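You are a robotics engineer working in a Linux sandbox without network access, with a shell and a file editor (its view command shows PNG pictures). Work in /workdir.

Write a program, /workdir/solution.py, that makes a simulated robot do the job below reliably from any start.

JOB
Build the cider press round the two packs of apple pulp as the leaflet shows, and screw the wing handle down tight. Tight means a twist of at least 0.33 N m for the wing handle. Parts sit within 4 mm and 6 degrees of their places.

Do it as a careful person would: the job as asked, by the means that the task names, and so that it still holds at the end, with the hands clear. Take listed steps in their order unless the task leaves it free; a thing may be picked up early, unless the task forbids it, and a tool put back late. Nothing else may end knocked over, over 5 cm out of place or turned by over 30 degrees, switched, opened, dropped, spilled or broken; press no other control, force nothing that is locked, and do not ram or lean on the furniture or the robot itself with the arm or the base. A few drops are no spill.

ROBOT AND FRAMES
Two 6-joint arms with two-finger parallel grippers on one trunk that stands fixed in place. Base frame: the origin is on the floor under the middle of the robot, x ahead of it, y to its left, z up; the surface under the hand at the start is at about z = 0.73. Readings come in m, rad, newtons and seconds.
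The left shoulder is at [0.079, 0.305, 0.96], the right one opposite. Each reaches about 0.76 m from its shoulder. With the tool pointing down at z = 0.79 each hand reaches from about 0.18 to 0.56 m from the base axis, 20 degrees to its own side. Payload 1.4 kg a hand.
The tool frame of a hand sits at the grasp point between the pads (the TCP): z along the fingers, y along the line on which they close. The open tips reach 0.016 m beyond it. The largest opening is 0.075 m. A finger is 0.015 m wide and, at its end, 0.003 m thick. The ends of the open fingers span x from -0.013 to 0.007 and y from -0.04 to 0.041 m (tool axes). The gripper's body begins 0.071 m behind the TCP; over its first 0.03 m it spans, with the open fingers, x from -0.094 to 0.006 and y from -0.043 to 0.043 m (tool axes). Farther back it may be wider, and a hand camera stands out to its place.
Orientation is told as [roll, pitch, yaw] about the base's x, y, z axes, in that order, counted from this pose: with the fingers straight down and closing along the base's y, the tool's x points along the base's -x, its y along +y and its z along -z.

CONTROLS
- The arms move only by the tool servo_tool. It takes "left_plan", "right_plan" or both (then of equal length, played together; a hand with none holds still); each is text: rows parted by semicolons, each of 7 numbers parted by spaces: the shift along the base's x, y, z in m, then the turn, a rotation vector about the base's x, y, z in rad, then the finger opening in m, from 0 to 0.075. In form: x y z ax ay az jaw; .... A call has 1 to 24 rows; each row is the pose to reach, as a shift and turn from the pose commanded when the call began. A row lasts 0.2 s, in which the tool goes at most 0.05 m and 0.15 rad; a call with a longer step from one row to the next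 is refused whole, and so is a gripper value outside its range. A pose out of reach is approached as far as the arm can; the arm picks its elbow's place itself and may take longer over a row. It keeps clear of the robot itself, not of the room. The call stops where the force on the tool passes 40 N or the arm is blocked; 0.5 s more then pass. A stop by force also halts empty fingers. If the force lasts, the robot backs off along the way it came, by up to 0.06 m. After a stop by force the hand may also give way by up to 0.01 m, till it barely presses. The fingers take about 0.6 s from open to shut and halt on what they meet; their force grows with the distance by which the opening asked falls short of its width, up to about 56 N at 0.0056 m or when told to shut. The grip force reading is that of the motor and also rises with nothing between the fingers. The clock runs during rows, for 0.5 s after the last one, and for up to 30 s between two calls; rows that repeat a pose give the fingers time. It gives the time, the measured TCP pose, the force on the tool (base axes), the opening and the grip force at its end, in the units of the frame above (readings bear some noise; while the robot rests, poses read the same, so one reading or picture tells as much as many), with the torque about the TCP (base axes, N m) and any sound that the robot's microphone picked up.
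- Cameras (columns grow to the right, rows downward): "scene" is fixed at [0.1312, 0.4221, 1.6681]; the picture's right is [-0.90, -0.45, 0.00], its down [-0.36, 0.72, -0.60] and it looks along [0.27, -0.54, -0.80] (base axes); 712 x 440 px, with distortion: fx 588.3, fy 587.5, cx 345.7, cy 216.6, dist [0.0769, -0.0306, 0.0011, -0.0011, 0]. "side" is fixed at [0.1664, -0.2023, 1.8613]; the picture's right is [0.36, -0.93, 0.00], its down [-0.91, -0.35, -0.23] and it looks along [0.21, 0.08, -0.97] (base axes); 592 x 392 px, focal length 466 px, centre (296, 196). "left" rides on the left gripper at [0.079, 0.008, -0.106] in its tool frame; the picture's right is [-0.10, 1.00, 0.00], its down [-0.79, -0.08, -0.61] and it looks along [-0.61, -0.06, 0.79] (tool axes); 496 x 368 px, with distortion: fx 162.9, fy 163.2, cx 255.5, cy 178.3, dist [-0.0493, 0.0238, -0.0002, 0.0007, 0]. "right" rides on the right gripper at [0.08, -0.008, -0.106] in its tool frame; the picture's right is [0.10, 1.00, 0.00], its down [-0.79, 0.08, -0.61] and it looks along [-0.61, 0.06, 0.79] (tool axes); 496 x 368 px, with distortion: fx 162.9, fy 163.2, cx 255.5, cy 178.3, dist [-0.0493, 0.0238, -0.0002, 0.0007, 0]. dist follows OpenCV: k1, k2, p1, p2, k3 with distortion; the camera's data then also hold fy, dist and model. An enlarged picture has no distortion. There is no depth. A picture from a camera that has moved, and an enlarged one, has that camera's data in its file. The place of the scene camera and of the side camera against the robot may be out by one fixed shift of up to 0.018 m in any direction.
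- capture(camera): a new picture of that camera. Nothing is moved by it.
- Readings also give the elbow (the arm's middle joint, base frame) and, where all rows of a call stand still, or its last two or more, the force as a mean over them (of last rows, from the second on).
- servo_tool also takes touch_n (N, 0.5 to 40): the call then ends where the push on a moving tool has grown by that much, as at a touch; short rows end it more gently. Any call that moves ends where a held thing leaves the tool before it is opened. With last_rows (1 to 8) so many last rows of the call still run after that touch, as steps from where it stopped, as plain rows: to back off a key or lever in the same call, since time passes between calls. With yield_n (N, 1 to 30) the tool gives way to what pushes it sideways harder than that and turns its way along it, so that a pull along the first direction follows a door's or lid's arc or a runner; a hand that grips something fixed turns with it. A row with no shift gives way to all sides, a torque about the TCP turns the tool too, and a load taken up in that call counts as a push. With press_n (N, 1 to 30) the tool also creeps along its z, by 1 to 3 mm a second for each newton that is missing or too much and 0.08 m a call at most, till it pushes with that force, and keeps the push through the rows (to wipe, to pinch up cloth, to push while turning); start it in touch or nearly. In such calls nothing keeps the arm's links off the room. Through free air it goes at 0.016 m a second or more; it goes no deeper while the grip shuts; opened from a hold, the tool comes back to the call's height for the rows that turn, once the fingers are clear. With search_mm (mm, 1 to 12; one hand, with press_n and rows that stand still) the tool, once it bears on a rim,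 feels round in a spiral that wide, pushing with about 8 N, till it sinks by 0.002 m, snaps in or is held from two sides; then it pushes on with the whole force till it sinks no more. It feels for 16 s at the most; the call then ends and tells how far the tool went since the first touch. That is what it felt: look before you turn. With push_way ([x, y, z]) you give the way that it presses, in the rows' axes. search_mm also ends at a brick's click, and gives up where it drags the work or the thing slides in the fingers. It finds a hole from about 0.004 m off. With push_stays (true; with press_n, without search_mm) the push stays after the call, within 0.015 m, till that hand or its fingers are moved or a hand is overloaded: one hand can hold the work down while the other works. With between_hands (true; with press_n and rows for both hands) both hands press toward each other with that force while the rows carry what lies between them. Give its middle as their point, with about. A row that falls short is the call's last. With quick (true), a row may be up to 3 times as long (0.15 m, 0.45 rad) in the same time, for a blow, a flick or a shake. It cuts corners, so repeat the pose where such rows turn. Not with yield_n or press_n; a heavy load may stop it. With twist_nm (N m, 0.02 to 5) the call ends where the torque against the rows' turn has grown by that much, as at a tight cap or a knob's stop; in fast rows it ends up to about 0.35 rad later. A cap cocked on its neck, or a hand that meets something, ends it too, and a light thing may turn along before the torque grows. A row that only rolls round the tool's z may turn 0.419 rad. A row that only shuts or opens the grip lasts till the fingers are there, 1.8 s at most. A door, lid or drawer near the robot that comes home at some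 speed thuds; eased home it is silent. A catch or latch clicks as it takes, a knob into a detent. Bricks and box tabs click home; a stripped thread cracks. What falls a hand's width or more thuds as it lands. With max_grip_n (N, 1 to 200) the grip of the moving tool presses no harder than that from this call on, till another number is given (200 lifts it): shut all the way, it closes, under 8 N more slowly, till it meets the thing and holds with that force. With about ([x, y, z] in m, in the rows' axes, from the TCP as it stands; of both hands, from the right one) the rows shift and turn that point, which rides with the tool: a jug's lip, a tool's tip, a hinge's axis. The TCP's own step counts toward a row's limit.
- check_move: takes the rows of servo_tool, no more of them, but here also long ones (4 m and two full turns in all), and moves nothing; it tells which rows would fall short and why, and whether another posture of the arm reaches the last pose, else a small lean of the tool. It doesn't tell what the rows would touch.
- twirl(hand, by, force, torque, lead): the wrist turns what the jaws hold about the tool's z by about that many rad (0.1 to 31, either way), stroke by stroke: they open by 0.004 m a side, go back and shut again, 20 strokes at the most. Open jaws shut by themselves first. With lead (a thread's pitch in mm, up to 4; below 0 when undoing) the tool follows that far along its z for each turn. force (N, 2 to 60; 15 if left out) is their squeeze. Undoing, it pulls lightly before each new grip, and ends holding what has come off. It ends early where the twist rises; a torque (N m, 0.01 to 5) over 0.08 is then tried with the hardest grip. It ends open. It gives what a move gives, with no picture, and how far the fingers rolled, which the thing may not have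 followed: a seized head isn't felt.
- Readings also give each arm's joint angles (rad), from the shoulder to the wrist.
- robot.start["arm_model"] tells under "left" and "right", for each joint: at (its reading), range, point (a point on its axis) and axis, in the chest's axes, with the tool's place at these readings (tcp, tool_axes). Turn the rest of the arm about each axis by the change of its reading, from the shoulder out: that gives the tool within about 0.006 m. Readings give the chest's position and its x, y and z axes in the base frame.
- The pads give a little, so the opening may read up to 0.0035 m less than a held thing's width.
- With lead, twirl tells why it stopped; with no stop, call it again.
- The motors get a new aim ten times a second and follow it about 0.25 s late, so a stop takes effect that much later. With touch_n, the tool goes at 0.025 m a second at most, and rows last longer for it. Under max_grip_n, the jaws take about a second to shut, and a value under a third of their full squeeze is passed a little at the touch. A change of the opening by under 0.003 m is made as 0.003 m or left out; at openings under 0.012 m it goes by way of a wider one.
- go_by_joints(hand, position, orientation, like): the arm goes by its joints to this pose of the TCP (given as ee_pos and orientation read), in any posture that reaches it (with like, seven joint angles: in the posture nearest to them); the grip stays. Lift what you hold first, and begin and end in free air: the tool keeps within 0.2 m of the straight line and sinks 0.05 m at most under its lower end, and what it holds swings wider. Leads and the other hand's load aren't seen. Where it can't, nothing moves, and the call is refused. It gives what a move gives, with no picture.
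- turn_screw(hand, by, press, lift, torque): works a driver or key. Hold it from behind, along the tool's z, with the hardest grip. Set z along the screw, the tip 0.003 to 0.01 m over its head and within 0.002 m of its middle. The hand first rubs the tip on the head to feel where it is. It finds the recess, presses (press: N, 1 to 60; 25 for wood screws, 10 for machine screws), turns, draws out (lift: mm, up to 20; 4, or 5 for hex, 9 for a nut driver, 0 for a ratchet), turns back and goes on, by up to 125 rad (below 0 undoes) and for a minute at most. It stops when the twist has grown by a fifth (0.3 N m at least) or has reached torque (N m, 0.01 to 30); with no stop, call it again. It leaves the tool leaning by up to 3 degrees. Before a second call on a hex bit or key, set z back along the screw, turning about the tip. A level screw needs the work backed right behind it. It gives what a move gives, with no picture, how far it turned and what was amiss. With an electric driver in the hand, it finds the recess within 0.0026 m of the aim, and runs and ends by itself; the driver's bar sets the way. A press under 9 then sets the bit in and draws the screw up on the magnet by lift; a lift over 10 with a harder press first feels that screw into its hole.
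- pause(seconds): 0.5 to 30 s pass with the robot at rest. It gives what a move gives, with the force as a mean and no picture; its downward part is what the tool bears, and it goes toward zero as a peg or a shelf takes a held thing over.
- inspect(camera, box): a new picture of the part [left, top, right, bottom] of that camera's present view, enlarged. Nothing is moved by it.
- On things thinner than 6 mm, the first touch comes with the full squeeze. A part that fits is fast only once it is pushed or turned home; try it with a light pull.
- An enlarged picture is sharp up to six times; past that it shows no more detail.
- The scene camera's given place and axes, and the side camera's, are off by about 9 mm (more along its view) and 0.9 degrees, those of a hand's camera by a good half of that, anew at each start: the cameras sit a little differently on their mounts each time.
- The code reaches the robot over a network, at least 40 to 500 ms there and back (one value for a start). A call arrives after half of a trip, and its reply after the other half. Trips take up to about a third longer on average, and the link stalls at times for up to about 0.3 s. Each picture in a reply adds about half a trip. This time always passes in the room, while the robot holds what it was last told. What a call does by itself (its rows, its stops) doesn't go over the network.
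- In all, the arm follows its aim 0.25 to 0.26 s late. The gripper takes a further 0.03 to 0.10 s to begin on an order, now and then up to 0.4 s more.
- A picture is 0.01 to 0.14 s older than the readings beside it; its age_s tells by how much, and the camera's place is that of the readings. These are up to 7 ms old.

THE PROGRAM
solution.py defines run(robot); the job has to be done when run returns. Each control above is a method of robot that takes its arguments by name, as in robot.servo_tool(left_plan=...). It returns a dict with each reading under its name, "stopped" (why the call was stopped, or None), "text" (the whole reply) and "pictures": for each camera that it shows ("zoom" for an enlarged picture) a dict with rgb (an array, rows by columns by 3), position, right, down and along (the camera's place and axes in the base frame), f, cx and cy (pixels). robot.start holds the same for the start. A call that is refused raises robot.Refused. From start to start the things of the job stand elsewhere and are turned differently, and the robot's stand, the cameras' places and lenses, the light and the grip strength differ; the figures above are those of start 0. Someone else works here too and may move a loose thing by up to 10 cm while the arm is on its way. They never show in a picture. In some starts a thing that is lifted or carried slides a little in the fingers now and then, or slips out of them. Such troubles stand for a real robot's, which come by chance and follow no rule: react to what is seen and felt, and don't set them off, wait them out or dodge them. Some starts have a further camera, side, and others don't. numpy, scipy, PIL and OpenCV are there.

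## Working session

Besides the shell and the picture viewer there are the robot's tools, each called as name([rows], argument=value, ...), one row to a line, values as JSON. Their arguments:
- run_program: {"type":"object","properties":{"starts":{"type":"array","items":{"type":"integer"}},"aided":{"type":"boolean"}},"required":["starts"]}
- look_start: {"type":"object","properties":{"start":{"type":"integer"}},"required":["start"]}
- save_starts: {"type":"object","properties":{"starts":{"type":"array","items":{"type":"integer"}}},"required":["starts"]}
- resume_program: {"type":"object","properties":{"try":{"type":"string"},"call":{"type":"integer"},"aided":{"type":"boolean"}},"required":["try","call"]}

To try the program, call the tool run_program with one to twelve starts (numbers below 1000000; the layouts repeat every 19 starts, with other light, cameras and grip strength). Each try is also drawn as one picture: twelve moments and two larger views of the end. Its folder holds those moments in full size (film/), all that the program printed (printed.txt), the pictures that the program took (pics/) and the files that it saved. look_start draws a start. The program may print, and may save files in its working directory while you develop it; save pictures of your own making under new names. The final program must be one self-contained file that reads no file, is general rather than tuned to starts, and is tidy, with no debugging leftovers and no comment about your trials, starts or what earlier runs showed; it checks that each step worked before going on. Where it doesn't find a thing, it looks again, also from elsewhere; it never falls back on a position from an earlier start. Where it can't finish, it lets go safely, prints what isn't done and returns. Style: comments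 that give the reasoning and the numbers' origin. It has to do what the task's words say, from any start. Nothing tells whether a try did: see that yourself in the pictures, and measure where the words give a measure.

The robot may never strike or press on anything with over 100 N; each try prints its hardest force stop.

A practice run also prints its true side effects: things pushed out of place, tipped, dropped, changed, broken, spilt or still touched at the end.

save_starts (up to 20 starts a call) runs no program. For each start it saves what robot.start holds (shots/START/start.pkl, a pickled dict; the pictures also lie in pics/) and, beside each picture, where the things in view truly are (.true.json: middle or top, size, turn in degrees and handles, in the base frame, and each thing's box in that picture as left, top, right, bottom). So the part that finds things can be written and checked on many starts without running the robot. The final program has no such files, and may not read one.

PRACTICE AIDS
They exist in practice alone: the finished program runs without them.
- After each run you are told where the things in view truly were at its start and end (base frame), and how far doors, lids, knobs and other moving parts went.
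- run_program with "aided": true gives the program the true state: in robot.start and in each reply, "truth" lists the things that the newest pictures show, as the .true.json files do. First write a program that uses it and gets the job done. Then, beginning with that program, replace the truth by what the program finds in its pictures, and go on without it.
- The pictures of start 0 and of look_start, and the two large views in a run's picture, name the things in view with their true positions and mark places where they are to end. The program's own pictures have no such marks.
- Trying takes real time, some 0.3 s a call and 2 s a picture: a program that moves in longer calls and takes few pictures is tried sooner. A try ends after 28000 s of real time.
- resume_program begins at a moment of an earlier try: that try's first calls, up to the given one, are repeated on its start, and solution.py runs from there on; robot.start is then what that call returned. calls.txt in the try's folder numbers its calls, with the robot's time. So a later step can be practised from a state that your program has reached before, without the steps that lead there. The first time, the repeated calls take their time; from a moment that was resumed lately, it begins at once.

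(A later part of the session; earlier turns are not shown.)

```bash
cd /workdir && cat src/g_arm.py src/l_tip.py
```

```text
# ---------------------------------------------------------------------- arms
class Trouble(Exception):
    """A step did not go as planned."""


def room(bodies, obstacles, cap=0.012):
    """For each pose of the moving bodies, the least gap to the obstacles, up to `cap`."""
    boxes = np.array([apply(T, shape.corners) for shape, T in obstacles])
    lows, highs = boxes.min(1), boxes.max(1)
    gaps = np.full(len(bodies[0][1]), cap)
    for shape, poses in bodies:
        extra = MARGINS.get(shape, 0.0)
        box = apply(poses, shape.corners)
        near = ((box.min(1)[:, None] < highs + cap + extra) & (box.max(1)[:, None] > lows - cap - extra)).all(2)
        for k in np.nonzero(near.any(0))[0]:
            rows = np.nonzero(near[:, k] & (gaps > 0))[0]
            if len(rows):
                gaps[rows] = np.minimum(gaps[rows], clearance(shape, poses[rows], *obstacles[k], cap + extra) - extra)
    return gaps


class Arm:
    """One arm: where its tool truly is, and moves to true poses.

    The true joint angles are the read ones plus fixed offsets (the task gives 2
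    to 6 degrees at the tool) plus a sag in proportion to the weight's lever about
    each joint; the swivel, which no weight bears on, lags by its backlash instead.
    The whole arm also stands a little shifted and tilted. What is left
    is play, a twist of the tool that fades as it moves. The read angles in turn
    trail the aim as springs do, and by their friction.
    """

    PLAY = spread6(0.9, 0.17)
    GIVE = 1 / np.array([80, 80, 80, 11, 10, 10])    # rad per N m, from how far the joints trail under a known weight
    HAND_WEIGHT, HAND_CENTRE, BACKLASH = 9.0, np.array([-0.028, 0, -0.1]), 0.002

    def __init__(self, robot, belief, hand):
        self.robot, self.belief, self.hand = robot, belief, hand
        # Offsets, sags, play and stand; means and spreads are from fitting this model to pictures of the pan.
        self.errors = np.r_[np.zeros(6), self.BACKLASH, 0.03, 0.01, 0.05, 0.11, 0.1, np.zeros(12)]
        offsets, sags = [0.012, 0.015, 0.015, 0.065, 0.04, 0.04], [0.0006, 0.015, 0.025, 0.04, 0.04, 0.07]
        self.trim, self.swivel = np.zeros(6), 0.0
        self.slot = belief.enrol(self, np.r_[offsets, sags, self.PLAY, spread6(4, [0.3, 0.7, 0.05])])
        self.foot = pose(None, [SWIVEL_X, SIDE[hand] * SWIVEL_Y, SHOULDER_Z])
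        self.reading = self.held = None
        self.load = 0.0, np.zeros(3)    # the weight that the tool bears, and its centre
        self.read(robot.start)
        self.aim, self.jaw = self.reading, 0.075
        # At the start the TCP is only millimetres off its reading, so the shift all but cancels the offsets there.
        mix = np.eye(24)
        mix[18:21, :6] = -(adjoint(pose(None, -self.T[:3, 3])) @ joint_twists(hand, self.q))[:3]
        belief.cov[self.slot, self.slot] = mix @ belief.cov[self.slot, self.slot] @ mix.T

    def read(self, reply, aims=()):
        self.angles = joints_of(self.hand, reply[self.hand + "_joint angles"])
        turn = Rotation.from_euler("xyz", reply[self.hand + "_orientation"]).as_matrix()
        # The pose and the joint angles are read with separate noise, so their mean is better than either.
        reading = blend(pose(turn @ TOOL_DOWN, reply[self.hand + "_ee_pos"]), fk(self.hand, self.angles), 0.4)
        self.opening = reply[self.hand + "_finger_gap"]
        self.force, self.torque = (np.array(reply[self.hand + key]) for key in ("_wrist_force", "_wrist_torque"))
        if self.reading is not None:
            shift, turn = gap(self.reading, reading)
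            keep = math.exp(-norm(shift) / 0.08 - norm(turn) / 0.4 - 0.06 * (norm(shift) > 0.00025))
            play, cov = slice(self.slot.start + 12, self.slot.start + 18), self.belief.cov
            self.errors[12:18] *= keep
            cov[play] *= keep
            cov[:, play] *= keep
            cov[play, play] += np.diag(self.PLAY ** 2) * (1 - keep ** 2)
        self.reading = reading
        self.swing(ik(self.hand, np.array([*aims, reading]))[0][:, 0])
        self.levers = self.levers_at(self.angles)
        self.residue = inv(fk(self.hand, self.angles)) @ reading
        self.correct(0)

    def swing(self, angles):
        """Follow the swivel's outer side through the motor's angles; it only moves once the backlash is taken up."""
        for angle in [*angles[np.abs(angles - angles[-1]) > 0.015], angles[-1]]:
            self.swivel = np.clip(self.swivel, angle - self.BACKLASH, angle + self.BACKLASH)
        self.slack = (self.swivel - angles[-1]) / self.BACKLASH

    def torques(self, q, force, point, twist=np.zeros(3)):
        """The joint torques with which `point` (tool frame) exerts a force and a twist (base axes)."""
        return joint_twists(self.hand, q).T @ np.r_[force, np.cross(apply(fk(self.hand, q), point), force) + twist]

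    def levers_at(self, q):
        weight, centre = self.load
        levers = self.torques(q, -UP, self.HAND_CENTRE) + self.torques(q, -UP * weight / self.HAND_WEIGHT, centre)
        return np.r_[self.slack, levers[1:]]

    def correct(self, errors):
        self.errors = self.errors + errors
        self.q = self.angles + self.errors[:6] + self.errors[6:12] * self.levers
        self.stand = nudged(self.foot, self.errors[18:]) @ inv(self.foot)
        self.T = nudged(self.tool_at(self.q) @ self.residue, self.errors[12:18])

    def jacobian(self):
        J, twists = np.zeros((6, len(self.belief.cov))), adjoint(self.stand) @ joint_twists(self.hand, self.q)
        J[:, self.slot] = np.c_[twists, twists * self.levers, adjoint(self.T), adjoint(self.stand @ self.foot)]
        return J

    def tool_at(self, q):
        return self.stand @ fk(self.hand, q)

    def solve(self, T):
        """The true joint angles for true tool poses, and their reserve."""
        return ik(self.hand, inv(self.stand) @ T, self.q - self.angles)

    def bodies(self, q=None, opening=None, tool=None):
        """Shapes and poses of the fingers, palm, camera and limbs, now or at other joint angles."""
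        frames = self.stand @ links(self.hand, self.q if q is None else q)
        if tool is None:
            tool = self.T if q is None else frames[..., 6, :, :]
        return (hand_bodies(tool, self.opening if opening is None else opening)
                + [(shape, frames[..., joint, :, :]) for joint, shape in LIMBS])

    def room(self, q, opening, obstacles, cap, load=None):
        """For each posture, the least gap to the obstacles and to the arm's own root; `load` is a shape and its grip."""
        bodies = self.bodies(q, np.broadcast_to(opening, len(q)))
        carried = [(load[0], bodies[2][1] @ load[1])] if load else []
        gaps = room(bodies + carried, obstacles, cap)
        for shape, poses in bodies[:4] + carried:
            for own in ((SHOULDER, self.stand @ links(self.hand, q)[:, 0]), bodies[4]):
                gaps = np.minimum(gaps, clearance(shape, poses, *own, cap))
        return gaps

    def command(self, q):
        """The joint aims that, but for friction, hold the load at the true angles q."""
        read = q - self.errors[:6] - self.errors[6:12] * self.levers_at(q - (self.q - self.angles))
        return read + self.GIVE * self.torques(q, UP * self.load[0], self.load[1])

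    def aim_for(self, T, force=np.zeros(3), point=np.zeros(3), twist=np.zeros(3)):
        """The aim that has the tool at the true pose T, pushing with `force` at `point` and twisting."""
        q = self.solve(T)[0]
        return fk(self.hand, self.command(q) + self.trim + self.GIVE * self.torques(q, force, point, twist))

    def retrim(self):
        """In free air, put down to friction whatever the tool now trails its aim."""
        self.trim = np.clip(ik(self.hand, self.aim)[0] - self.command(self.solve(self.T)[0]), -0.025, 0.025)

    def run(self, aims):
        """Command a row for each of `aims`; returns why it stopped, or None."""
        for k in range(0, len(aims), 24):
            rows = [np.r_[np.concatenate(gap(self.aim, T)), self.jaw] for T in aims[k:k + 24]]
            plan = "; ".join(" ".join(f"{value:.5f}" for value in row) for row in rows)
            reply = self.robot.servo_tool(**{self.hand + "_plan": plan})
            self.read(reply, [] if reply["stopped"] else aims[k:k + 24])
            stopped = reply["stopped"] or ("out of reach" if f"{self.hand} hand out of reach" in reply["text"] else None)
            self.aim = self.reading if stopped else aims[k:k + 24][-1]
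            if stopped:
                return stopped
        return None

    def paced(self, aims, pace):
        """Rows from the present aim through `aims`, of at most `pace` m and 4 rad a metre of it, easing in and out."""
        aims = [self.aim, *aims]
        steps = [max(norm(d) / pace, norm(w) / min(0.14, 4 * pace + 0.02), 1e-6)
                 for d, w in map(gap, aims, aims[1:])]
        marks = np.r_[0, np.cumsum(steps)]
        n = math.ceil(marks[-1] + (1.0 if marks[-1] > 1 else 0))
        speed = np.ones(n)
        speed[[0, -1]] = 0.5 if n > 2 else 1
        rows = []
        for mark in np.cumsum(speed) / speed.sum() * marks[-1]:
            k = min(np.searchsorted(marks, mark) - 1, len(steps) - 1)
            rows.append(blend(aims[k], aims[k + 1], (mark - marks[k]) / steps[k]))
        return rows

    def move(self, aims, pace):
        # The wrist still creeps for some tenths of a second, which would spoil the next picture.
        stopped = self.run(self.paced(aims, pace) + [aims[-1]] * 2)
        if stopped:
            raise Trouble(f"the {self.hand} arm was stopped: {stopped}")

    def follow(self, path, haste):
        """Go through true joint angles in free air; the less the haste, the less it cuts corners."""
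        self.trim = np.zeros(6)
        self.move([fk(self.hand, self.command(q)) for q in path], haste * (0.03 if self.held else 0.042))

    def line(self, T, pace=0.015):
        """Go straight to the true pose T."""
        shift, turn = gap(self.T, T)
        n = 1 + int(norm(shift) / 0.03 + norm(turn) / 0.2)
        self.move([self.aim_for(blend(self.T, T, (k + 1) / n)) for k in range(n)], pace)

    def settle(self, T, within=0.0012, point=np.zeros(3), tries=4):
        """Go straight to T in free air, and on till `point` (tool frame) is `within` of its place."""
        for _ in range(tries):
            self.retrim()
            if norm(apply(self.T, point) - apply(T, point)) < within and norm(gap(self.T, T)[1]) < 8 * within:
                break
            self.line(T)
        if norm(apply(self.T, point) - apply(T, point)) > 0.005:
            raise Trouble(f"something holds the {self.hand} hand back")

    def fingers(self, opening):
        self.jaw = min(0.075, max(0.0, opening))
        self.run([self.aim] * 2)

    def release(self):
        """Count the hand as empty."""
        if self.held:
            self.held.attach(None)
        self.held, self.load = None, (0.0, np.zeros(3))




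# --------------------------------------------------- a pack on its flat side
def on_flat_side(thing):
    return thing.name == "pack" and thing.T[2, 0] > 0.8


class Righting:
    """A way to stand up a pack that lies on its flat side, where it is too wide to grip and no finger gets under it.

    The shut fingers bear on one end. A first push takes the pack up to a board's edge and swings it round
    the corner that touches, till it is square to the edge. A second one tips it over the edge onto the board.
    `edge` is a frame on the board's upper edge with x pointing inward; `end` is the pack's z at the end that leads.
    """

    HEIGHT = 0.028    # of the fingertip over the flat side; the higher, the less it relies on friction
    # N toward the pivot, which gives the friction (a board slides at about 4), and along the way (half the weight).
    PRESS, DRAG = 3.5, 1.5

    def __init__(self, pack, board, edge, end):
        self.pack, self.board, self.edge = pack, board, edge
        self.spot = np.array([PACK_FLAT + self.HEIGHT, 0, PACK_H - end])
        self.heading = pack.T[:3, :3] @ unit([0, 0, end - self.spot[2]])
        ahead, aside, _ = self.heading @ edge[:3, :3]
        self.skew = math.atan2(aside, ahead)
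        corners = apply(pack.T, [[PACK_FLAT + BOARD, side * 0.045, end] for side in (1, -1)])
        depths = apply(inv(edge), corners)[:, 0]
        self.run = -depths.max() / max(ahead, 0.1)
        corner = corners[depths.argmax()] + self.run * self.heading
        up_to = shifted(pack.T, np.outer(np.linspace(0, 1, 4), self.run * self.heading))
        round_to = [turned(up_to[-1], -a * UP, corner) for a in np.linspace(0, self.skew, 7)]
        over = [turned(round_to[-1], a * DEG * edge[:3, 1], edge[:3, 3]) for a in range(0, 91, 6)]
        self.course = np.array([*up_to, *round_to, *over])
        self.square = abs(self.skew) < 4 * DEG and self.run < 0.005
        # The pack's poses in the push that is due, and the point about which it turns.
        self.poses = self.course[11:] if self.square else self.course[:11]
        self.pivot = apply(over[0], [PACK_FLAT + BOARD, 0, end]) if self.square else corner

    def tip(self, R):
        """The foremost place on the end of the shut fingers, for a tool that is turned as R."""
        return np.r_[np.clip(4 * self.heading @ R, -1, 1)[:2] * [0.005, 0.003], 0.016]

    def tools(self, R):
        """The tool's poses: before the push, all through it, and after it."""
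        tools = shifted(pose(R, -R @ self.tip(R)), apply(self.poses, self.spot[None])[:, 0])
        outward = (self.poses[[0, -1], :3, 2]) * (1 if self.spot[2] else -1)
        return np.array([shifted(tools[0], 0.012 * outward[0]), *tools, shifted(tools[-1], 0.02 * outward[1])])

    def forces(self):
        spots = apply(self.poses, self.spot[None])[:, 0]
        # Once the pack is over its pivot, its weight no longer holds it back.
        drags = self.DRAG * np.cos(np.linspace(0, math.pi / 2, len(spots)) * self.square)
        return [self.PRESS * unit(self.pivot - spot) + drag * unit(along)
                for spot, along, drag in zip(spots, np.gradient(spots, axis=0), drags)]


def best_righting(cell, pack):
    """The best way to stand a pack up at any edge of a board, with the arm and the turn of its tool."""
    obstacles, choices = cell.obstacles(skip=[pack]), []
    for board, side, end in itertools.product(cell.boards(), range(4), (0, PACK_H)):
        facing = rz(side * math.pi / 2)
        half_depth, half_length, _ = np.abs(board.shape.high @ facing)
        way = Righting(pack, board, board.T @ pose(facing, facing @ [-half_depth, 0, BOARD]), end)
        along = apply(inv(way.edge) @ way.course[-1], pack.shape.middle)[1]
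        if (abs(way.skew) > 60 * DEG or not -0.015 < way.run < 0.1 or abs(along) > half_length - 0.02
                or room([(pack.shape, shifted(way.course, 0.01 * UP))], obstacles, 0.002).min() < -0.003):
            continue
        for arm, lean, aside, roll in itertools.product(cell.arms.values(), (0, 12, 25, 40), (0, -15, 15, -30, 30), range(0, 360, 15)):
            R = rz(yaw_of(way.edge) + way.skew / 2) @ ry(-lean * DEG) @ rx(aside * DEG) @ rz(roll * DEG) @ TOOL_DOWN
            tools = way.tools(R)
            q, reserve = arm.solve(np.vstack([tools, shifted(tools[:1], 0.03 * UP)]))
            if reserve.min() > 0.1 and room(hand_bodies(tools[1:2], np.zeros(1)), [(pack.shape, pack.T)], 0.002)[0] > -0.002:
                cost = tightness(arm.room(q[::2], 0, obstacles, 0.008).min()) + 2 * max(0, 1 - reserve.min() / 0.5) ** 2
                choices.append((cost + abs(way.skew) + 20 * way.run + (abs(aside) + abs(lean - 25)) / 150, way, arm, R))
    cost, *best = min(choices, key=lambda choice: choice[0], default=[np.inf])
    if cost == np.inf:
        raise Trouble("a pack lies on its flat side where it can't be stood up")
    return best
```

```bash
cd /workdir && cat src/k_find.py src/z_job.py
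```

```text
# ------------------------------------------------------------ finding things
def level_grid(low, high, step):
    """Points [row, column, 2] of a level plane; rows run along x and columns along y."""
    return np.stack(np.meshgrid(*(np.arange(a, b, step) for a, b in zip(low, high)), indexing="ij"), -1)


def patch(middle, half_x, half_y, height):
    """Points all through a box that stands on `middle`."""
    steps = np.linspace(-1, 1, 4)
    return np.array(list(itertools.product(half_x * steps, half_y * steps, (0, height)))) + middle


def laid_flat(shot, image, grid, z):
    """What `image` (of the shot's size) shows at each point of a level plane, and where that is in view."""
    pts = apply(inv(shot.T), np.dstack([grid, np.full(grid.shape[:2], z)]))
    px = shot.view.project(pts)
    seen = shot.view.inside(px) & (pts[..., 2] > 0.05)
    return cv2.remap(image, px.astype(np.float32), None, cv2.INTER_LINEAR, borderMode=cv2.BORDER_REPLICATE), seen


def redness(rgb):
    """1 for the red paint, 0 for oak and all else."""
    c = rgb.astype(np.float32)
    return np.clip(((c[..., 0] - c[..., 1:].max(-1)) / (c[..., 0] + 20) - 0.42) / 0.12, 0, 1)


def red_at(shot, pts):
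    column, row = np.round(shot.view.project(apply(inv(shot.T), pts))).astype(int).T
    return redness(shot.view.rgb[np.clip(row, 0, shot.view.height - 1), np.clip(column, 0, shot.view.width - 1)]).mean()


def near(shots, T):
    """The shots that have the place T in view, the finest first."""
    places = {shot: apply(inv(shot.T), T[:3, 3]) for shot in shots}
    shots = [shot for shot, p in places.items() if p[2] > 0.02 and shot.view.inside(shot.view.project(p), -40)]
    return sorted(shots, key=lambda shot: norm(places[shot]) / shot.view.focal[0])


def resting(shape, up):
    """The pose of a shape on level ground at the origin, with its own direction `up` pointing up."""
    up = unit(up)
    R = rot(unit(np.cross(up, UP) + [1e-9, 0, 0]) * math.acos(up[2]))
    pts = shape.points @ R.T
    return pose(R, -np.r_[(R @ shape.middle)[:2], pts[:, 2].min()])


class Relief:
    """The level edges on which several shots agree, layer by layer over a piece of the table.

    An edge that lies in a layer falls on the same line from every camera; all others are scattered.
    """

    STEP, LAYER = 0.0025, 0.003

    def __init__(self, cell, shots, low, high):
        self.shots, self.grid, self.layers = shots, level_grid(low, high, self.STEP), {}
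        self.images = []
        for shot in shots:
            view = shot.view
            px = level_grid((4, 4), (view.height, view.width), 8)[..., ::-1]
            hidden = cell.hidden(shot, apply(shot.T, 1.5 * view.rays(px))).reshape(px.shape[:2])
            free = cv2.resize(cv2.erode(np.float32(~hidden), None), (view.width, view.height))
            self.images.append(np.dstack([view.colour, free]))

    def layer(self, k):
        if k not in self.layers:
            total, count = 0, 1.0
            for shot, image in zip(self.shots, self.images):
                flat, seen = laid_flat(shot, image, self.grid, TABLE_Z + k * self.LAYER)
                seen = np.float32(seen) * flat[..., 3]
                total, count = total + edge_field(flat[..., :3].copy()) * seen[..., None], count + seen
            self.layers[k] = cv2.split(cv2.GaussianBlur(total / count[..., None], (0, 0), 0.7))
        return self.layers[k]

    def search(self, shape, rests, span, count, front):
        """Scores and poses of the best `count` places beyond x = `front` for a shape in any of `rests`, turned by up to `span`."""
        best, poses = np.full(self.grid.shape[:2], -1, np.float32), []
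        which = np.zeros(best.shape, int)
        for rest in rests:
            eye = apply(inv(rest), [0, 0, 50])
            points, tangents, _, sharp = shape.outline(eye)
            ranges = np.linalg.norm(sharp - eye, axis=1)
            shown = shape.depth(eye, (sharp - eye) / ranges[:, None], 0.0006) > ranges - 0.0012
            points, tangents = apply(rest, points), tangents @ rest[:3, :3].T
            pick = np.nonzero(shown & (np.abs(tangents[:, 2]) < 0.6))[0]
            pick = pick[np.linspace(0, len(pick) - 1, min(len(pick), 90)).astype(int)]
            points, angles = points[pick], np.arctan2(tangents[pick, 1], tangents[pick, 0])
            layers = [self.layer(round((z - TABLE_Z) / self.LAYER)) for z in points[:, 2]]
            for yaw in np.linspace(0, span, math.ceil(span * np.linalg.norm(points[:, :2], axis=1).max() / 0.005), False):
                score = np.zeros_like(best)
                for (i, j), angle, layer in zip(np.round(points @ rz(-yaw)[:, :2] / self.STEP).astype(int), angles, layers):
                    here = np.s_[max(-i, 0):len(best) - max(i, 0), max(-j, 0):best.shape[1] - max(j, 0)]
                    there = np.s_[max(i, 0):len(best) - max(-i, 0), max(j, 0):best.shape[1] - max(-j, 0)]
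                    score[here] += math.cos(2 * (angle + yaw)) * layer[0][there] - math.sin(2 * (angle + yaw)) * layer[1][there]
                score /= len(points)
                which[score > best] = len(poses)
                best = np.maximum(best, score)
                poses.append(pose(rz(yaw)) @ rest)
        best[self.grid[..., 0] < front] = -1
        found = []
        for _ in range(count):
            at = np.unravel_index(best.argmax(), best.shape)
            found.append((float(best[at]), shifted(poses[which[at]], [*self.grid[at], 0])))
            best[np.linalg.norm(self.grid - self.grid[at], axis=2) < 0.012] = -1
        return found


# How each kind may lie: its direction that points up, and the turn (degrees) after which it looks the same.
# A part that was set down on a board's edge leans by about 20 degrees, or has fallen over.
RESTS = {"board": [(UP, 180)], "full rack": [(UP, 360)], "hoop": [(UP, 180)],
         "plate": [(UP, 360), ((1, 0, 0), 360), ((0.5, 0, -1), 360)],
         "block": [(UP, 180), ((0, 1, 0), 180)], "stave": [(UP, 180), ((1, 0, 0), 180)],
         "collar": [(UP, 1), ((0.4, 0, 1), 360)],
         "pack": [(UP, 360), ((1, 0, 0), 180), ((-1, 0, 0), 180)],
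         "wing": [(UP, 180), ((0.4, 0, 1), 360), ((0, 0.3, 1), 360), (-UP, 180)] + [((1, y, 0), 360) for y in (-0.2, 0, 0.2)]}
LOOKALIKES = {"hoop": range(12, 180, 12), "pack": [90]}    # turns that only a close fit tells apart
PLACES = level_grid((0.15, -0.7), (0.95, 0.7), 0.005)
WING_CORE = [[0, -0.035, 0.022], [0, -0.012, 0.02], [0, 0.012, 0.02], [0, 0.035, 0.022]]
GROUNDS = ["full rack", "board"]
PARTS = ["pack", "pack", "hoop", "plate", "plate", "block", "collar", "wing"]


def allowance(thing, shots):
    """What to add to a candidate's score, for its kind and the way it lies."""
    up = thing.T[2, 2]
    if thing.name == "wing":
        return 0.3 * np.mean([red_at(shot, apply(thing.T, WING_CORE)) for shot in near(shots, thing.T)[:4]]) - 0.15 - 0.08 * (up < -0.5)
    # Standing staves hide each other, any two long edges pass for a lying one, and packs are lumpy.
    return {"full rack": 0.08, "stave": 0.14 if up > 0.5 else -0.08, "pack": 0.04}.get(thing.name, 0)


class Scout:
    """Finds the pan and the parts, and finds them again when they have been moved."""

    def __init__(self, cell):
        self.cell = cell
        self.before = {arm: [] for arm in cell.arms.values()}

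    def red_disc(self, shot):
        """For each point of PLACES, how much a shot shows a red disc of the pan's size there."""
        r = np.linalg.norm(level_grid((-0.17, -0.17), (0.171, 0.171), 0.005), axis=2)
        disc, ring = r < 0.095, (r > 0.135) & (r < 0.17)
        red, seen = laid_flat(shot, redness(shot.view.rgb), PLACES, TABLE_Z + 0.04)
        return cv2.filter2D(red * seen, -1, np.float32(disc / disc.sum() - ring / ring.sum()))

    def bearing(self, shot, pan):
        """Take in the direction in which a shot shows the red disc, which is true to about 8 mm; returns if it did."""
        score = self.red_disc(shot) * (np.linalg.norm(PLACES - pan.T[:2, 3], axis=2) < 0.12)
        if score.max() > 0.55:
            peak = np.r_[PLACES.reshape(-1, 2)[score.argmax()], TABLE_Z]
            ray = unit(peak - shot.T[:3, 3]) @ pan.T[:3, :3]
            info = block_diag(np.eye(3) - np.outer(ray, ray), np.zeros((3, 3))) / 0.008 ** 2
            self.cell.belief.fuse(pan, shot, inv(shot.T) @ pose(pan.T[:3, :3], peak), info)
        self.cell.belief.retire(shot)
        return score.max() > 0.55

    def find_pan(self):
        """The pan is the red disc on which the cameras agree; its spout and rib tell its turn."""
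        cell = self.cell
        shots = [cell.shoot(camera) for camera in cell.cameras.values()]
        spot = PLACES.reshape(-1, 2)[cv2.GaussianBlur(sum(map(self.red_disc, shots)), (0, 0), 4).argmax()]
        pan = cell.add("pan", None, pose(None, [*spot, TABLE_Z]), spread6([40, 40, 0.5], [0.05, 0.05, 6]))
        cameras = [cell.cameras[shot.name] for shot in shots if self.bearing(shot, pan)]
        shots = [cell.shoot(camera, 1.15 * pan.shape.points + pan.T[:3, 3]) for camera in cameras]
        # The slots repeat every 45 degrees.
        for turns in ((-15, 0, 15), range(0, 360, 45)):
            cell.choose_turn(pan, shots, turns)
        fits = [cell.track(shot, pan) for shot in shots]
        for shot in shots:
            cell.belief.retire(shot)
        if any(fit and fit.good for fit in fits):
            cell.pan = pan
        else:
            cell.forget(pan)
        return cell.pan is not None

    def set_out(self):
        """Calibrate arms and cameras, and find the pan, the boards and all the parts."""
        cell = self.cell
        # Till the things are known, the hands keep over the height of the tallest: first the spindle, then the staves.
        cell.fixtures.append((box_shape(0.25, 1.0, -0.9, 0.9, TABLE_Z, TABLE_Z + 0.21, step=0.1), np.eye(4)))
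        middle = patch([0.5, 0, TABLE_Z], 0.12, 0.25, 0.05)
        for arm in cell.arms.values():
            park(cell, arm, middle)
            cell.find_fingers(arm)
        tries = 0
        while not self.find_pan():
            if (tries := tries + 1) > 2:
                raise Trouble("the pan is not to be seen")
            for arm in cell.arms.values():
                vantage(cell, arm, middle, self.before[arm])
        cell.fixtures[-1] = box_shape(0.25, 1.0, -0.9, 0.9, TABLE_Z, TABLE_Z + 0.125, step=0.1), np.eye(4)
        place = pose(None, cell.pan.T[:3, 3] + [0.15, 0, 0])
        leaflet = cell.add("leaflet", None, place, spread6([20, 20, 1], [0.2, 1.5, 4]))
        for camera in cell.cameras.values():
            if camera.parent is None:
                cell.look(camera, [leaflet])
        rack = next(t for t in self.find(GROUNDS + PARTS) if t.name == "full rack")
        del cell.fixtures[-1]
        # The staves are easier to find together; each is looked at before it is taken.
        rack.kind = cell.kinds["rack"]
        for place in RACK_PLACES:
            cell.add("stave", rack, pose(None, place), spread6([0.8, 2, 0.3], [0.5, 1, 1.5])).attach(None)

    def views(self, arm, pts, count):
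        """Shots of the points from new places of a hand's camera, and from the fixed cameras while nothing hides them."""
        cell, shots, own = self.cell, [], self.cell.cameras[arm.hand]
        fixed = [camera for camera in cell.cameras.values() if camera.parent is None]
        for k in range(count + 1):
            if k < count:
                vantage(cell, arm, pts, self.before[arm])
                # The pan is a mark for where the camera is.
                if all(fit.good for fit in cell.look(own, [cell.pan]).values()):
                    shots.append(cell.shoot(own, pts))
            elif fixed:
                park(cell, arm, pts)
            for camera in list(fixed):
                if k == count or cell.hidden(camera, pts).mean() < 0.04:
                    shots.append(cell.shoot(camera, pts))
                    fixed.remove(camera)
        return [shot for shot in shots if shot]

    def survey(self):
        """Shots of the table on both sides of the pan."""
        cell, shots, middle = self.cell, [], self.cell.pan.T[:3, 3]
        for hand, arm in cell.arms.items():
            camera, pts = cell.cameras[hand], patch(middle, 0.15, 0.15, 0.15)
            # Two postures round the pan calibrate the arm roughly; at first its camera may be out by 0.1 rad.
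            for _ in range(2):
                vantage(cell, arm, pts, self.before[arm])
                if len(self.before[arm]) == 1:
                    self.bearing(cell.shoot(camera), cell.pan)
                cell.look(camera, [cell.pan])
            side = patch(middle + [-0.04, 0.32 * SIDE[hand], 0], 0.22, 0.19, 0.08)
            shots += self.views(arm, side, 4)
            park(cell, arm, pts)
        return shots

    def find(self, wanted, spot=None):
        """Find things of the wanted kinds, round `spot` or anywhere, looking from ever new places; returns them."""
        cell, shots, found, wanted, visited = self.cell, [], [], list(wanted), []
        low, high = (None, None) if spot is None else (spot[:2] - 0.2, spot[:2] + 0.2)
        for attempt, enough in enumerate((0.72, 0.72, 0.7, 0.68, 0.66, 0.64)):
            if spot is None:
                low, high = (0.15, cell.pan.T[1, 3] - 0.6), cell.pan.T[:2, 3] + [0.25, 0.65]
                shots += self.survey()
            else:
                arm, half = cell.arms["left" if spot[1] > 0 else "right"], 0.08 if attempt else 0.15
                shots += self.views(arm, patch([*spot[:2], TABLE_Z], half, half, 0.1), 2)
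                visited.append(spot)
            doubts = []
            for group in ([name for name in wanted if (name in GROUNDS) == first] for first in (True, False)):
                if group:
                    things, spots = self.identify(shots, group, low, high, enough)
                    found, doubts = found + things, doubts + spots
                    for thing in things:
                        wanted.remove(thing.name)
            if not wanted:
                break
            fresh = [p for p in doubts if all(norm(p - old) > 0.04 for old in visited)]
            spot = fresh[0] if fresh and attempt != 2 else None
        for shot in shots:
            cell.belief.retire(shot)
        if wanted:
            raise Trouble("not to be seen: " + ", ".join(wanted))
        return found

    def examine(self, name, T, shots):
        """Add a thing at about the pose T and fit it to the shots; returns it and how well its edges show."""
        cell = self.cell
        thing = cell.add(name, None, T, np.zeros(6))
        lean = 0.1 if name in GROUNDS else 0.25 / thing.shape.radius
        thing.loosen(spread6([3, 3, min(3, 5 * lean)], [lean, lean, 5]), pose(None, apply(T, thing.shape.middle)))
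        fits = [fit for shot in near(shots, T) if (fit := cell.track(shot, thing))]
        return thing, sum(fit.quality * fit.stretches for fit in fits) / (10 + sum(fit.stretches for fit in fits))

    def overlaps(self, name, T, depth):
        """Whether a thing at T would lie in the pan, or reach into a thing that is known."""
        shape = self.cell.kinds[name].shape
        return norm((apply(T, shape.middle) - self.cell.pan.T[:3, 3])[:2]) < 0.12 or any(clearance(shape, T, t.shape, t.T, 0.001)[0] < -depth
                   or (t.name == name and norm(apply(T, shape.middle) - apply(t.T, shape.middle)) < 0.4 * shape.radius)
                   for t in self.cell.things)

    def identify(self, shots, wanted, low, high, enough):
        """Add those of the `wanted` kinds that the shots show between two corners with a score of `enough`.

        The right kind in the right place scores 0.7 to 1, wood grain and shadows under 0.65. Each
        thing found sharpens what is known of the cameras, so the search is repeated for the rest.
        Returns the things, and the places of the best candidates that fell short.
        """
        cell, relief, tries, found, doubts = self.cell, Relief(self.cell, shots, low, high), [], [], []
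        for name in dict.fromkeys(wanted):
            shape, count, hits = cell.kinds[name].shape, wanted.count(name), []
            for up, span in RESTS[name]:
                rests = [shifted(resting(shape, up), [0, 0, TABLE_Z + z]) for z in (0, BOARD)[:2 - (name in GROUNDS)]]
                best = relief.search(shape, rests, span * DEG, count + 25, cell.front())
                best = list(itertools.islice((hit for hit in best if not self.overlaps(name, hit[1], 0.011)), count + 3))
                hits += best + [(score, turned(T, a * DEG * UP, apply(T, shape.middle)))
                                for score, T in best[:count] for a in LOOKALIKES.get(name, ())]
            for score, T in hits:
                with cell.belief.trial():
                    thing, quality = self.examine(name, T, shots)
                    tries.append((score + quality + allowance(thing, shots), name, thing.T))
                    cell.things.remove(thing)
        wanted = list(wanted)
        for score, name, T in sorted(tries, key=lambda one: -one[0]):
            if name in wanted and not self.overlaps(name, T, 0.006):
                if score >= enough:
                    found.append(self.examine(name, T, shots)[0])
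                    wanted.remove(name)
                else:
                    doubts.append(apply(T, cell.kinds[name].shape.middle))
        if found and wanted:
            more, doubts = self.identify(shots, wanted, low, high, enough)
            found += more
        return found, doubts


# ------------------------------------------------------------------- the job
def stand_clear(worker):
    """Set down whatever a hand still holds, and take both hands away from the press."""
    cell = worker.cell
    for arm in cell.arms.values():
        with contextlib.suppress(Trouble, cell.robot.Refused):
            if arm.held and worker.holds(arm):
                worker.set_down(arm)
            arm.release()
            if cell.pan:
                park(cell, arm, patch(cell.pan.T[:3, 3], 0.1, 0.1, 0.2))


def run(robot):
    cell = Cell(robot)
    worker = Worker(cell, Scout(cell))
    steps = leaflet_steps()
    try:
        worker.scout.set_out()
        while steps:
            seats = stave_order(cell, steps[0]) if steps[0][0].name == "stave" else steps[0]
            for seat in seats:
                part = worker.fill(seat)
            if part.name == "wing":
                Handle(worker, part).screw_down()
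            del steps[0]
        print("The press is built and the wing handle is tight.")
    except (Trouble, robot.Refused) as trouble:
        print(f"Stopped, as {trouble}. Not done: " + ", ".join(seats[0].name for seats in steps))
    stand_clear(worker)
```

```bash
cd /workdir && cat src/l_plan.py
```

```text
# ------------------------------------------------------------------ planning
STRETCH = 0.25    # rad of reserve; with less, the arm is so nearly stretched that it pushes hard for a small error


class Seat:
    """Where a part belongs, as a pose in the pan's frame.

    `entry` is the height over that pose at which the part meets what guides it,
    and `drops` are the heights from which it may be let go.
    """

    def __init__(self, name, z, entry, drops, yaw=0.0, out=0.0):
        self.name, self.entry, self.drops = name, entry, drops
        self.local = pose(rz(yaw), rz(yaw) @ [out, 0, z])
        # It arrives over its place, and a little farther out if it has to stand beside something.
        self.aside = 0.012 * self.local[:3, 0] * (name in ("pack", "stave", "plate"))
        self.rise = 0.014 + (SPINDLE_TOP - z if name == "hoop" else entry)


def leaflet_steps():
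    """The seats of the leaflet's steps 2 to 8. Heights follow from stacking the parts on the pan's floor."""
    walls, hoop, plates = SLOT_TOP - PAN_FLOOR, PAN_FLOOR + STAVE[2] - HOOP_LIP, PAN_FLOOR + PACK_H
    block = plates + PLATE_H
    collar = block + BLOCK_H
    return [[Seat("pack", PAN_FLOOR, walls, [0.001, 0.005], a) for a in (0, math.pi)],
            [Seat("stave", PAN_FLOOR, walls, [0.001, 0.005, 0.009], (k + 0.5) * math.pi / 4, SLOT_R) for k in range(8)],
            [Seat("hoop", hoop, HOOP_LIP, [0.001, 0.005])],
            [Seat("plate", plates, hoop + HOOP_H - plates, [0.001, 0.006, 0.012], a) for a in (0, math.pi)],
            [Seat("block", block, SPINDLE_TOP - block, [0.001, 0.008, 0.016])],
            [Seat("collar", collar, SPINDLE_TOP - collar, [0.001, 0.008, 0.016])],
            [Seat("wing", SPINDLE_TOP - 0.005, 0.005, [0.0])]]


def tightness(gaps):
    """The cost of passing that close to something; the hands are known to about a millimetre."""
    return np.where(gaps > 0.001, 2 * (1 - gaps / 0.008) ** 2, np.inf)


class Station:
    """A place where a part is taken or left, and what each arm's grips cost there.

    The part has the pose `local` in `base` (None: the base frame), or any of its
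    `turns` from there. It comes and goes by way of the shift `lift`, and may be
    let go from the heights `drops`; at the height `entry` it meets what guides it. At
    first only the arm's reach is reckoned with; `examine` then tells what the obstacles leave.
    """

    def __init__(self, thing, base, local, obstacles, lift, drops=(0.0,), tolls=0.0, turns=None, entry=0.0, seat=None):
        self.thing, self.base, self.local, self.entry, self.seat = thing, base, local, entry, seat
        self.obstacles, self.lift, self.drops = obstacles, lift, drops
        self.turns = thing.kind.turns if turns is None else turns
        self.tolls = np.broadcast_to(tolls, len(self.turns))
        self.tools, self.widths, self.tables, self.ways = thing.kind.tools, thing.kind.widths, {}, {}

    def as_held(self, arm):
        """The call of an arm that has the part in its fingers already; None if that grip won't do here."""
        station = copy.copy(self)
        station.tools, station.widths = inv(self.thing.local)[None], np.array([arm.opening + 0.001])
        station.tables, station.ways = {}, {}
        station.examine(arm)
        return Call(station, arm, 0) if np.isfinite(station.costs(arm)[0]) else None

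    @property
    def T(self):
        return self.base.T @ self.local if self.base else self.local

    def table(self, arm):
        """The costs [turn, grip]."""
        if arm not in self.tables:
            tools = (self.T @ self.turns)[:, None] @ self.tools
            reserve = np.minimum(arm.solve(tools)[1], arm.solve(shifted(tools, self.lift))[1])
            reserve[tools[..., 2, 2] > 0.3] = 0
            costs = 2 * np.maximum(1 - reserve / 0.35, 0) ** 2 + self.tolls[:, None]
            self.tables[arm] = np.where(reserve > 0.05, costs, np.inf)
        return self.tables[arm]

    def costs(self, arm):
        # The obstacles are likely to add something.
        return self.table(arm).min(0) + 0.4 * (arm not in self.ways)

    def examine(self, arm):
        """Find for each grip the best opening, height of release and way off, and what they cost."""
        table = self.table(arm)
        turn, grip = np.nonzero(np.isfinite(table))
        tools, widths = self.T @ self.turns[turn] @ self.tools[grip], self.widths[grip]

        def cost_of(rows, shifts, openings, part_stays=True):
            costs, parts = np.zeros(len(rows)), self.T @ self.turns[turn[rows]]
            for shift in shifts:
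                q, reserve = arm.solve(shifted(tools[rows], shift))
                costs[reserve < 0.03] = np.inf
                if (left := np.isfinite(costs)).any():
                    gaps = arm.room(q[left], openings[left], self.obstacles, 0.008)
                    for shape, poses in hand_bodies(arm.tool_at(q[left]), openings[left]) * part_stays:
                        gaps = np.minimum(gaps, clearance(shape, poses, self.thing.shape, parts[left], 0.008))
                    costs[left] = np.maximum(costs[left], tightness(gaps))
            return costs

        best, drop, opening = np.full(len(grip), np.inf), np.zeros(len(grip)), widths.copy()
        rows = np.arange(len(grip))
        rows = rows[np.isfinite(cost_of(rows, [self.drops[-1] * UP], widths + 0.007))]
        for height, (spare, extra) in itertools.product(self.drops, ((0.022, 0), (0.013, 0.1), (0.007, 0.2))):
            todo = rows[best[rows] > extra + 60 * height]
            wide = np.minimum(widths[todo] + spare, 0.075)
            costs = cost_of(todo, [height * UP], wide) + extra + 60 * height
            better = costs < best[todo]
            best[todo[better]], drop[todo[better]], opening[todo[better]] = costs[better], height, wide[better]
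        best[rows] += 0.5 * cost_of(rows, [self.lift[2] * UP / 2, self.lift], widths[rows], False)
        # Open fingers come and go along themselves, or from above.
        passage, off = np.full(len(grip), np.inf), np.zeros((len(grip), 3))
        for extra, way in ((0, -0.05 * tools[:, :3, 2]), (0.15, np.tile(0.045 * UP, (len(grip), 1)))):
            todo = np.nonzero(np.isfinite(best) & (passage > extra))[0]
            low = drop[todo, None] * UP
            costs = 0.5 * cost_of(todo, [low + s * way[todo] for s in (0.25, 0.55, 1)], opening[todo]) + extra
            better = todo[costs < passage[todo]]
            passage[todo], off[better] = np.minimum(costs, passage[todo]), way[better]
        table[turn, grip] += best + passage
        self.ways[arm] = {key: way for key, *way in zip(zip(turn, grip), drop, opening, off)}


def screwed(T, axis, angles):
    """The pose or poses T, turned down the thread round the point `axis` by each of the angles."""
    return np.array([shifted(turned(np.eye(4), -a * UP, axis), -PITCH * a / (2 * math.pi) * UP) @ T for a in angles])


class Thread(Station):
    """A place of the wing handle on the spindle; a grip is the better the farther the arm can follow it round."""

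    def table(self, arm):
        if arm not in self.tables:
            table, tools = super().table(arm), (self.T @ self.turns)[:, None] @ self.tools
            free = arm.solve(screwed(tools, self.T[:3, 3], np.arange(0, 91, 15) * DEG))[1] > STRETCH
            table += np.tensordot([3, 2, 1, 0.5, 0.4, 0.2, 0.2], 1 - np.cumprod(free, 0), 1)
        return self.tables[arm]


class Call:
    """An arm's call at a station with one of the part's grips."""

    def __init__(self, station, arm, grip):
        turn = station.table(arm)[:, grip].argmin()
        self.station, self.arm, self.turn = station, arm, station.turns[turn]
        self.grip, self.width, self.cost = station.tools[grip], station.widths[grip], station.costs(arm)[grip]
        self.drop, self.opening, self.off = station.ways[arm][turn, grip]

    @property
    def T(self):
        """The part's pose."""
        return self.station.T @ self.turn

    def tool(self, shift):
        """The tool's pose with the part, as it is held, at `shift` from its place."""
        return shifted(self.T, shift) @ inv(self.station.thing.local)

    def height(self):
        return self.station.thing.middle[2] - apply(self.T, self.station.thing.shape.middle)[2]

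    def postures(self):
        """The arm's postures at the station, lifted from it, and clear of it."""
        return self.arm.solve(shifted(self.T @ self.grip, [np.zeros(3), self.station.lift, self.off, self.off + 0.05 * UP]))[0]


def lift_of(cell, thing, T):
    """The shift that frees a part at the pose T: from the ground, from a groove or slot, or from the spindle."""
    place = apply(inv(cell.pan.T), T[:3, 3])
    if thing.name in ("hoop", "block", "collar", "wing") and norm(place[:2]) < 0.05:
        return UP * max(0.025, SPINDLE_TOP + 0.014 - place[2])
    return UP * (0.04 if thing.name == "stave" else 0.025)


def fallen(thing):
    return tilt_of(thing.T) > 35 * DEG


def source(cell, thing):
    """The station at which a thing now is; of one that has fallen over, either end may come out on top."""
    turns = thing.kind.alike if fallen(thing) else None
    return Station(thing, thing, np.eye(4), cell.obstacles(skip=[thing]), lift_of(cell, thing, thing.T), turns=turns)


def goal(cell, thing, seat, obstacles, leeway=False):
    lift = seat.rise * UP + cell.pan.T[:3, :3] @ seat.aside
    sort, turns, tolls = Station, None, 0.0
    if seat.name == "wing":
        sort, turns = Thread, cell.kinds["collar"].turns
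    if seat.name == "pack" and leeway:
        # The play round a pack allows a small turn and lean, which bring the wrist 2 cm nearer.
        leans = [(0, 0), (0, 3.5), (0, -3.5), (2, 3.5), (2, -3.5)]
        turns = np.array([turned(np.eye(4), [0, -lean * DEG, yaw * DEG], [0.025, 0, 0.06]) for lean, yaw in leans])
        tolls = [0, 1, 1, 1.5, 1.5]
    return sort(thing, cell.pan, seat.local, obstacles, lift, seat.drops, tolls, turns, seat.entry, seat)


def level_places(cell, kind, up, span):
    """Poses, each with its base, in which a part rests wholly on a board, or on the table between the boards."""
    shape, rest, places = kind.shape, resting(kind.shape, up), []
    corners = np.vstack([apply(board.T, board.shape.corners)[:, :2] for board in cell.boards()])
    spots = level_grid((cell.front(), corners[:, 1].min()), corners.max(0), 0.015).reshape(-1, 2)
    for yaw in np.arange(0, span, 30):
        T = shifted(pose(rz(yaw * DEG)) @ rest, np.c_[spots, np.full(len(spots), TABLE_Z)])
        feet = apply(T, shape.points[apply(rest, shape.points)[:, 2] < 0.004])
        beyond = [(np.abs(apply(inv(board.T), feet))[..., :2] - board.shape.high[:2]).max(2) for board in cell.boards()]
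        places.append((cell.pan, T[(np.min(beyond, (0, 2)) > 0.01) & (feet[..., 0].min(1) > cell.front() + 0.025)]))
        for board, out in zip(cell.boards(), beyond):
            # The wide hoop stands firmly even with a part of it over the edge.
            on = shifted(T[out.max(1) < (0.03 if kind.name == "hoop" else -0.003)], (board.T[2, 3] + BOARD - TABLE_Z) * UP)
            places.append((board, on[clearance(shape, shifted(on, 0.012 * UP), board.shape, board.T, 0.01) >= 0.01]))
    return places


def rests(cell, thing, obstacles, up=UP, drops=(0.001,)):
    """Stations at which a part may be left with its direction `up` upward; staves stand only in the rack's grooves."""
    turns = thing.kind.alike[up @ thing.kind.alike[:, :3, :3] @ up > 0.999]
    if grooved := up is UP and thing.name == "stave":
        rack = next(t for t in cell.boards() if t.name == "rack")
        places = [(rack, shifted(rack.T, [rack.T[:3, :3] @ [x, y, BOARD] for y in (-0.055, -0.02, 0.02, 0.055)])) for x in GROOVES]
    else:
        places = level_places(cell, thing.kind, up, 360 / len(turns))
    ground = [t.shape for t in cell.boards()] + [cell.fixtures[0][0]]
    stations, loose = [], [(shape, T) for shape, T in obstacles if shape not in ground]
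    for base, poses in places:
        gaps = room([(thing.shape, poses)], loose, 0.03) if len(poses) else np.zeros(0)
        # The roomiest ones, some way apart.
        while len(gaps) and gaps.max() > 0.01:
            T = poses[gaps.argmax()]
            lift = lift_of(cell, thing, T)
            stations.append(Station(thing, base, inv(base.T) @ T, obstacles, lift, drops, 1.2, turns, RAIL_H * grooved))
            gaps[np.linalg.norm(poses[:, :3, 3] - T[:3, 3], axis=1) < (0.02 if grooved else 0.06)] = 0
    return stations


def cheapest(arms, starts, between, ends, stops):
    """The cheapest way from one of `starts` to one of `ends`, by up to `stops` of the stations `between`.

    Returns its cost and its legs (station, station, arm, grip).
    """
    grips = starts[0].thing.kind.costs
    reached, best = [(0.0, [], station) for station in starts], (np.inf, [])
    for _ in range(stops + 1):
        onward = {}
        for arm in arms:
            leaving = np.array([cost + station.costs(arm) for cost, _, station in reached])
            first, held = leaving.argmin(0), leaving.min(0) + grips
            for station in between + ends:
                costs = held + station.costs(arm)
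                grip = costs.argmin()
                if costs[grip] < onward.get(station, (np.inf,))[0]:
                    _, legs, before = reached[first[grip]]
                    onward[station] = costs[grip], legs + [(before, station, arm, grip)]
        best = min([best] + [onward[end] for end in ends if end in onward], key=lambda way: way[0])
        if not (reached := [(*onward[station], station) for station in between if station in onward]):
            break
    return best


def best_way(cell, things, seat):
    """The cost and the legs of the best way to bring one of the things to a seat."""
    arms, best = list(cell.arms.values()), (np.inf, [])
    # Unless it is settled which of them goes, each stays in the way.
    obstacles = cell.obstacles(skip=things * (len(things) == 1))
    starts = [source(cell, thing) for thing in things]
    for stops in (0, 2):
        ends = [goal(cell, things[0], seat, obstacles, leeway=stops > 0)]
        between = rests(cell, things[0], obstacles) if stops else []
        if stops and len(things) == 1 and fallen(things[0]):
            # It may first have to be laid down again, turned another way.
            up = things[0].T[2, :3]
            between += rests(cell, things[0], obstacles, np.sign(up) * (np.abs(up) == np.abs(up).max()), (0.002, 0.007))
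        for _ in range(60):
            cost, legs = cheapest(arms, starts, between, ends, stops)
            unsure = [(station, arm) for *stations, arm, _ in legs for station in stations if arm not in station.ways]
            if not unsure:
                best = cost, legs
                break
            station, arm = min(unsure, key=lambda one: one[0] in between)
            station.examine(arm)
        # Setting down costs more than this.
        if best[0] < 3.5:
            break
    return best


def plan(cell, things, seat):
    """The next leg, as two calls, on the way of one of the things to a seat."""
    _, legs = best_way(cell, things, seat)
    if not legs and len(things) > 1:
        _, legs = min((best_way(cell, [thing], seat) for thing in things), key=lambda way: way[0])
    if not legs:
        raise Trouble(f"no grip will bring a {seat.name} to its place")
    first, second, arm, grip = legs[0]
    second.thing = first.thing
    return Call(first, arm, grip), Call(second, arm, grip)


def stave_order(cell, seats):
    """The last stave must go where there is room between all the others, and so on backward."""
    stave = next(t for t in cell.things if t.name == "stave" and not t.fitted)
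    order, left = [], list(seats)
    while left:
        costs = []
        for seat in left:
            others = [(stave.shape, cell.pan.T @ other.local) for other in left if other is not seat]
            station = goal(cell, stave, seat, cell.obstacles() + others)
            for arm in cell.arms.values():
                station.examine(arm)
            costs.append(min((station.costs(arm) + stave.kind.costs).min() for arm in cell.arms.values()))
        easy = [left[k] for k in np.argsort(costs) if costs[k] <= min(costs) + 0.5]
        order, left = easy[::-1] + order, [seat for seat in left if seat not in easy]
    return order
```

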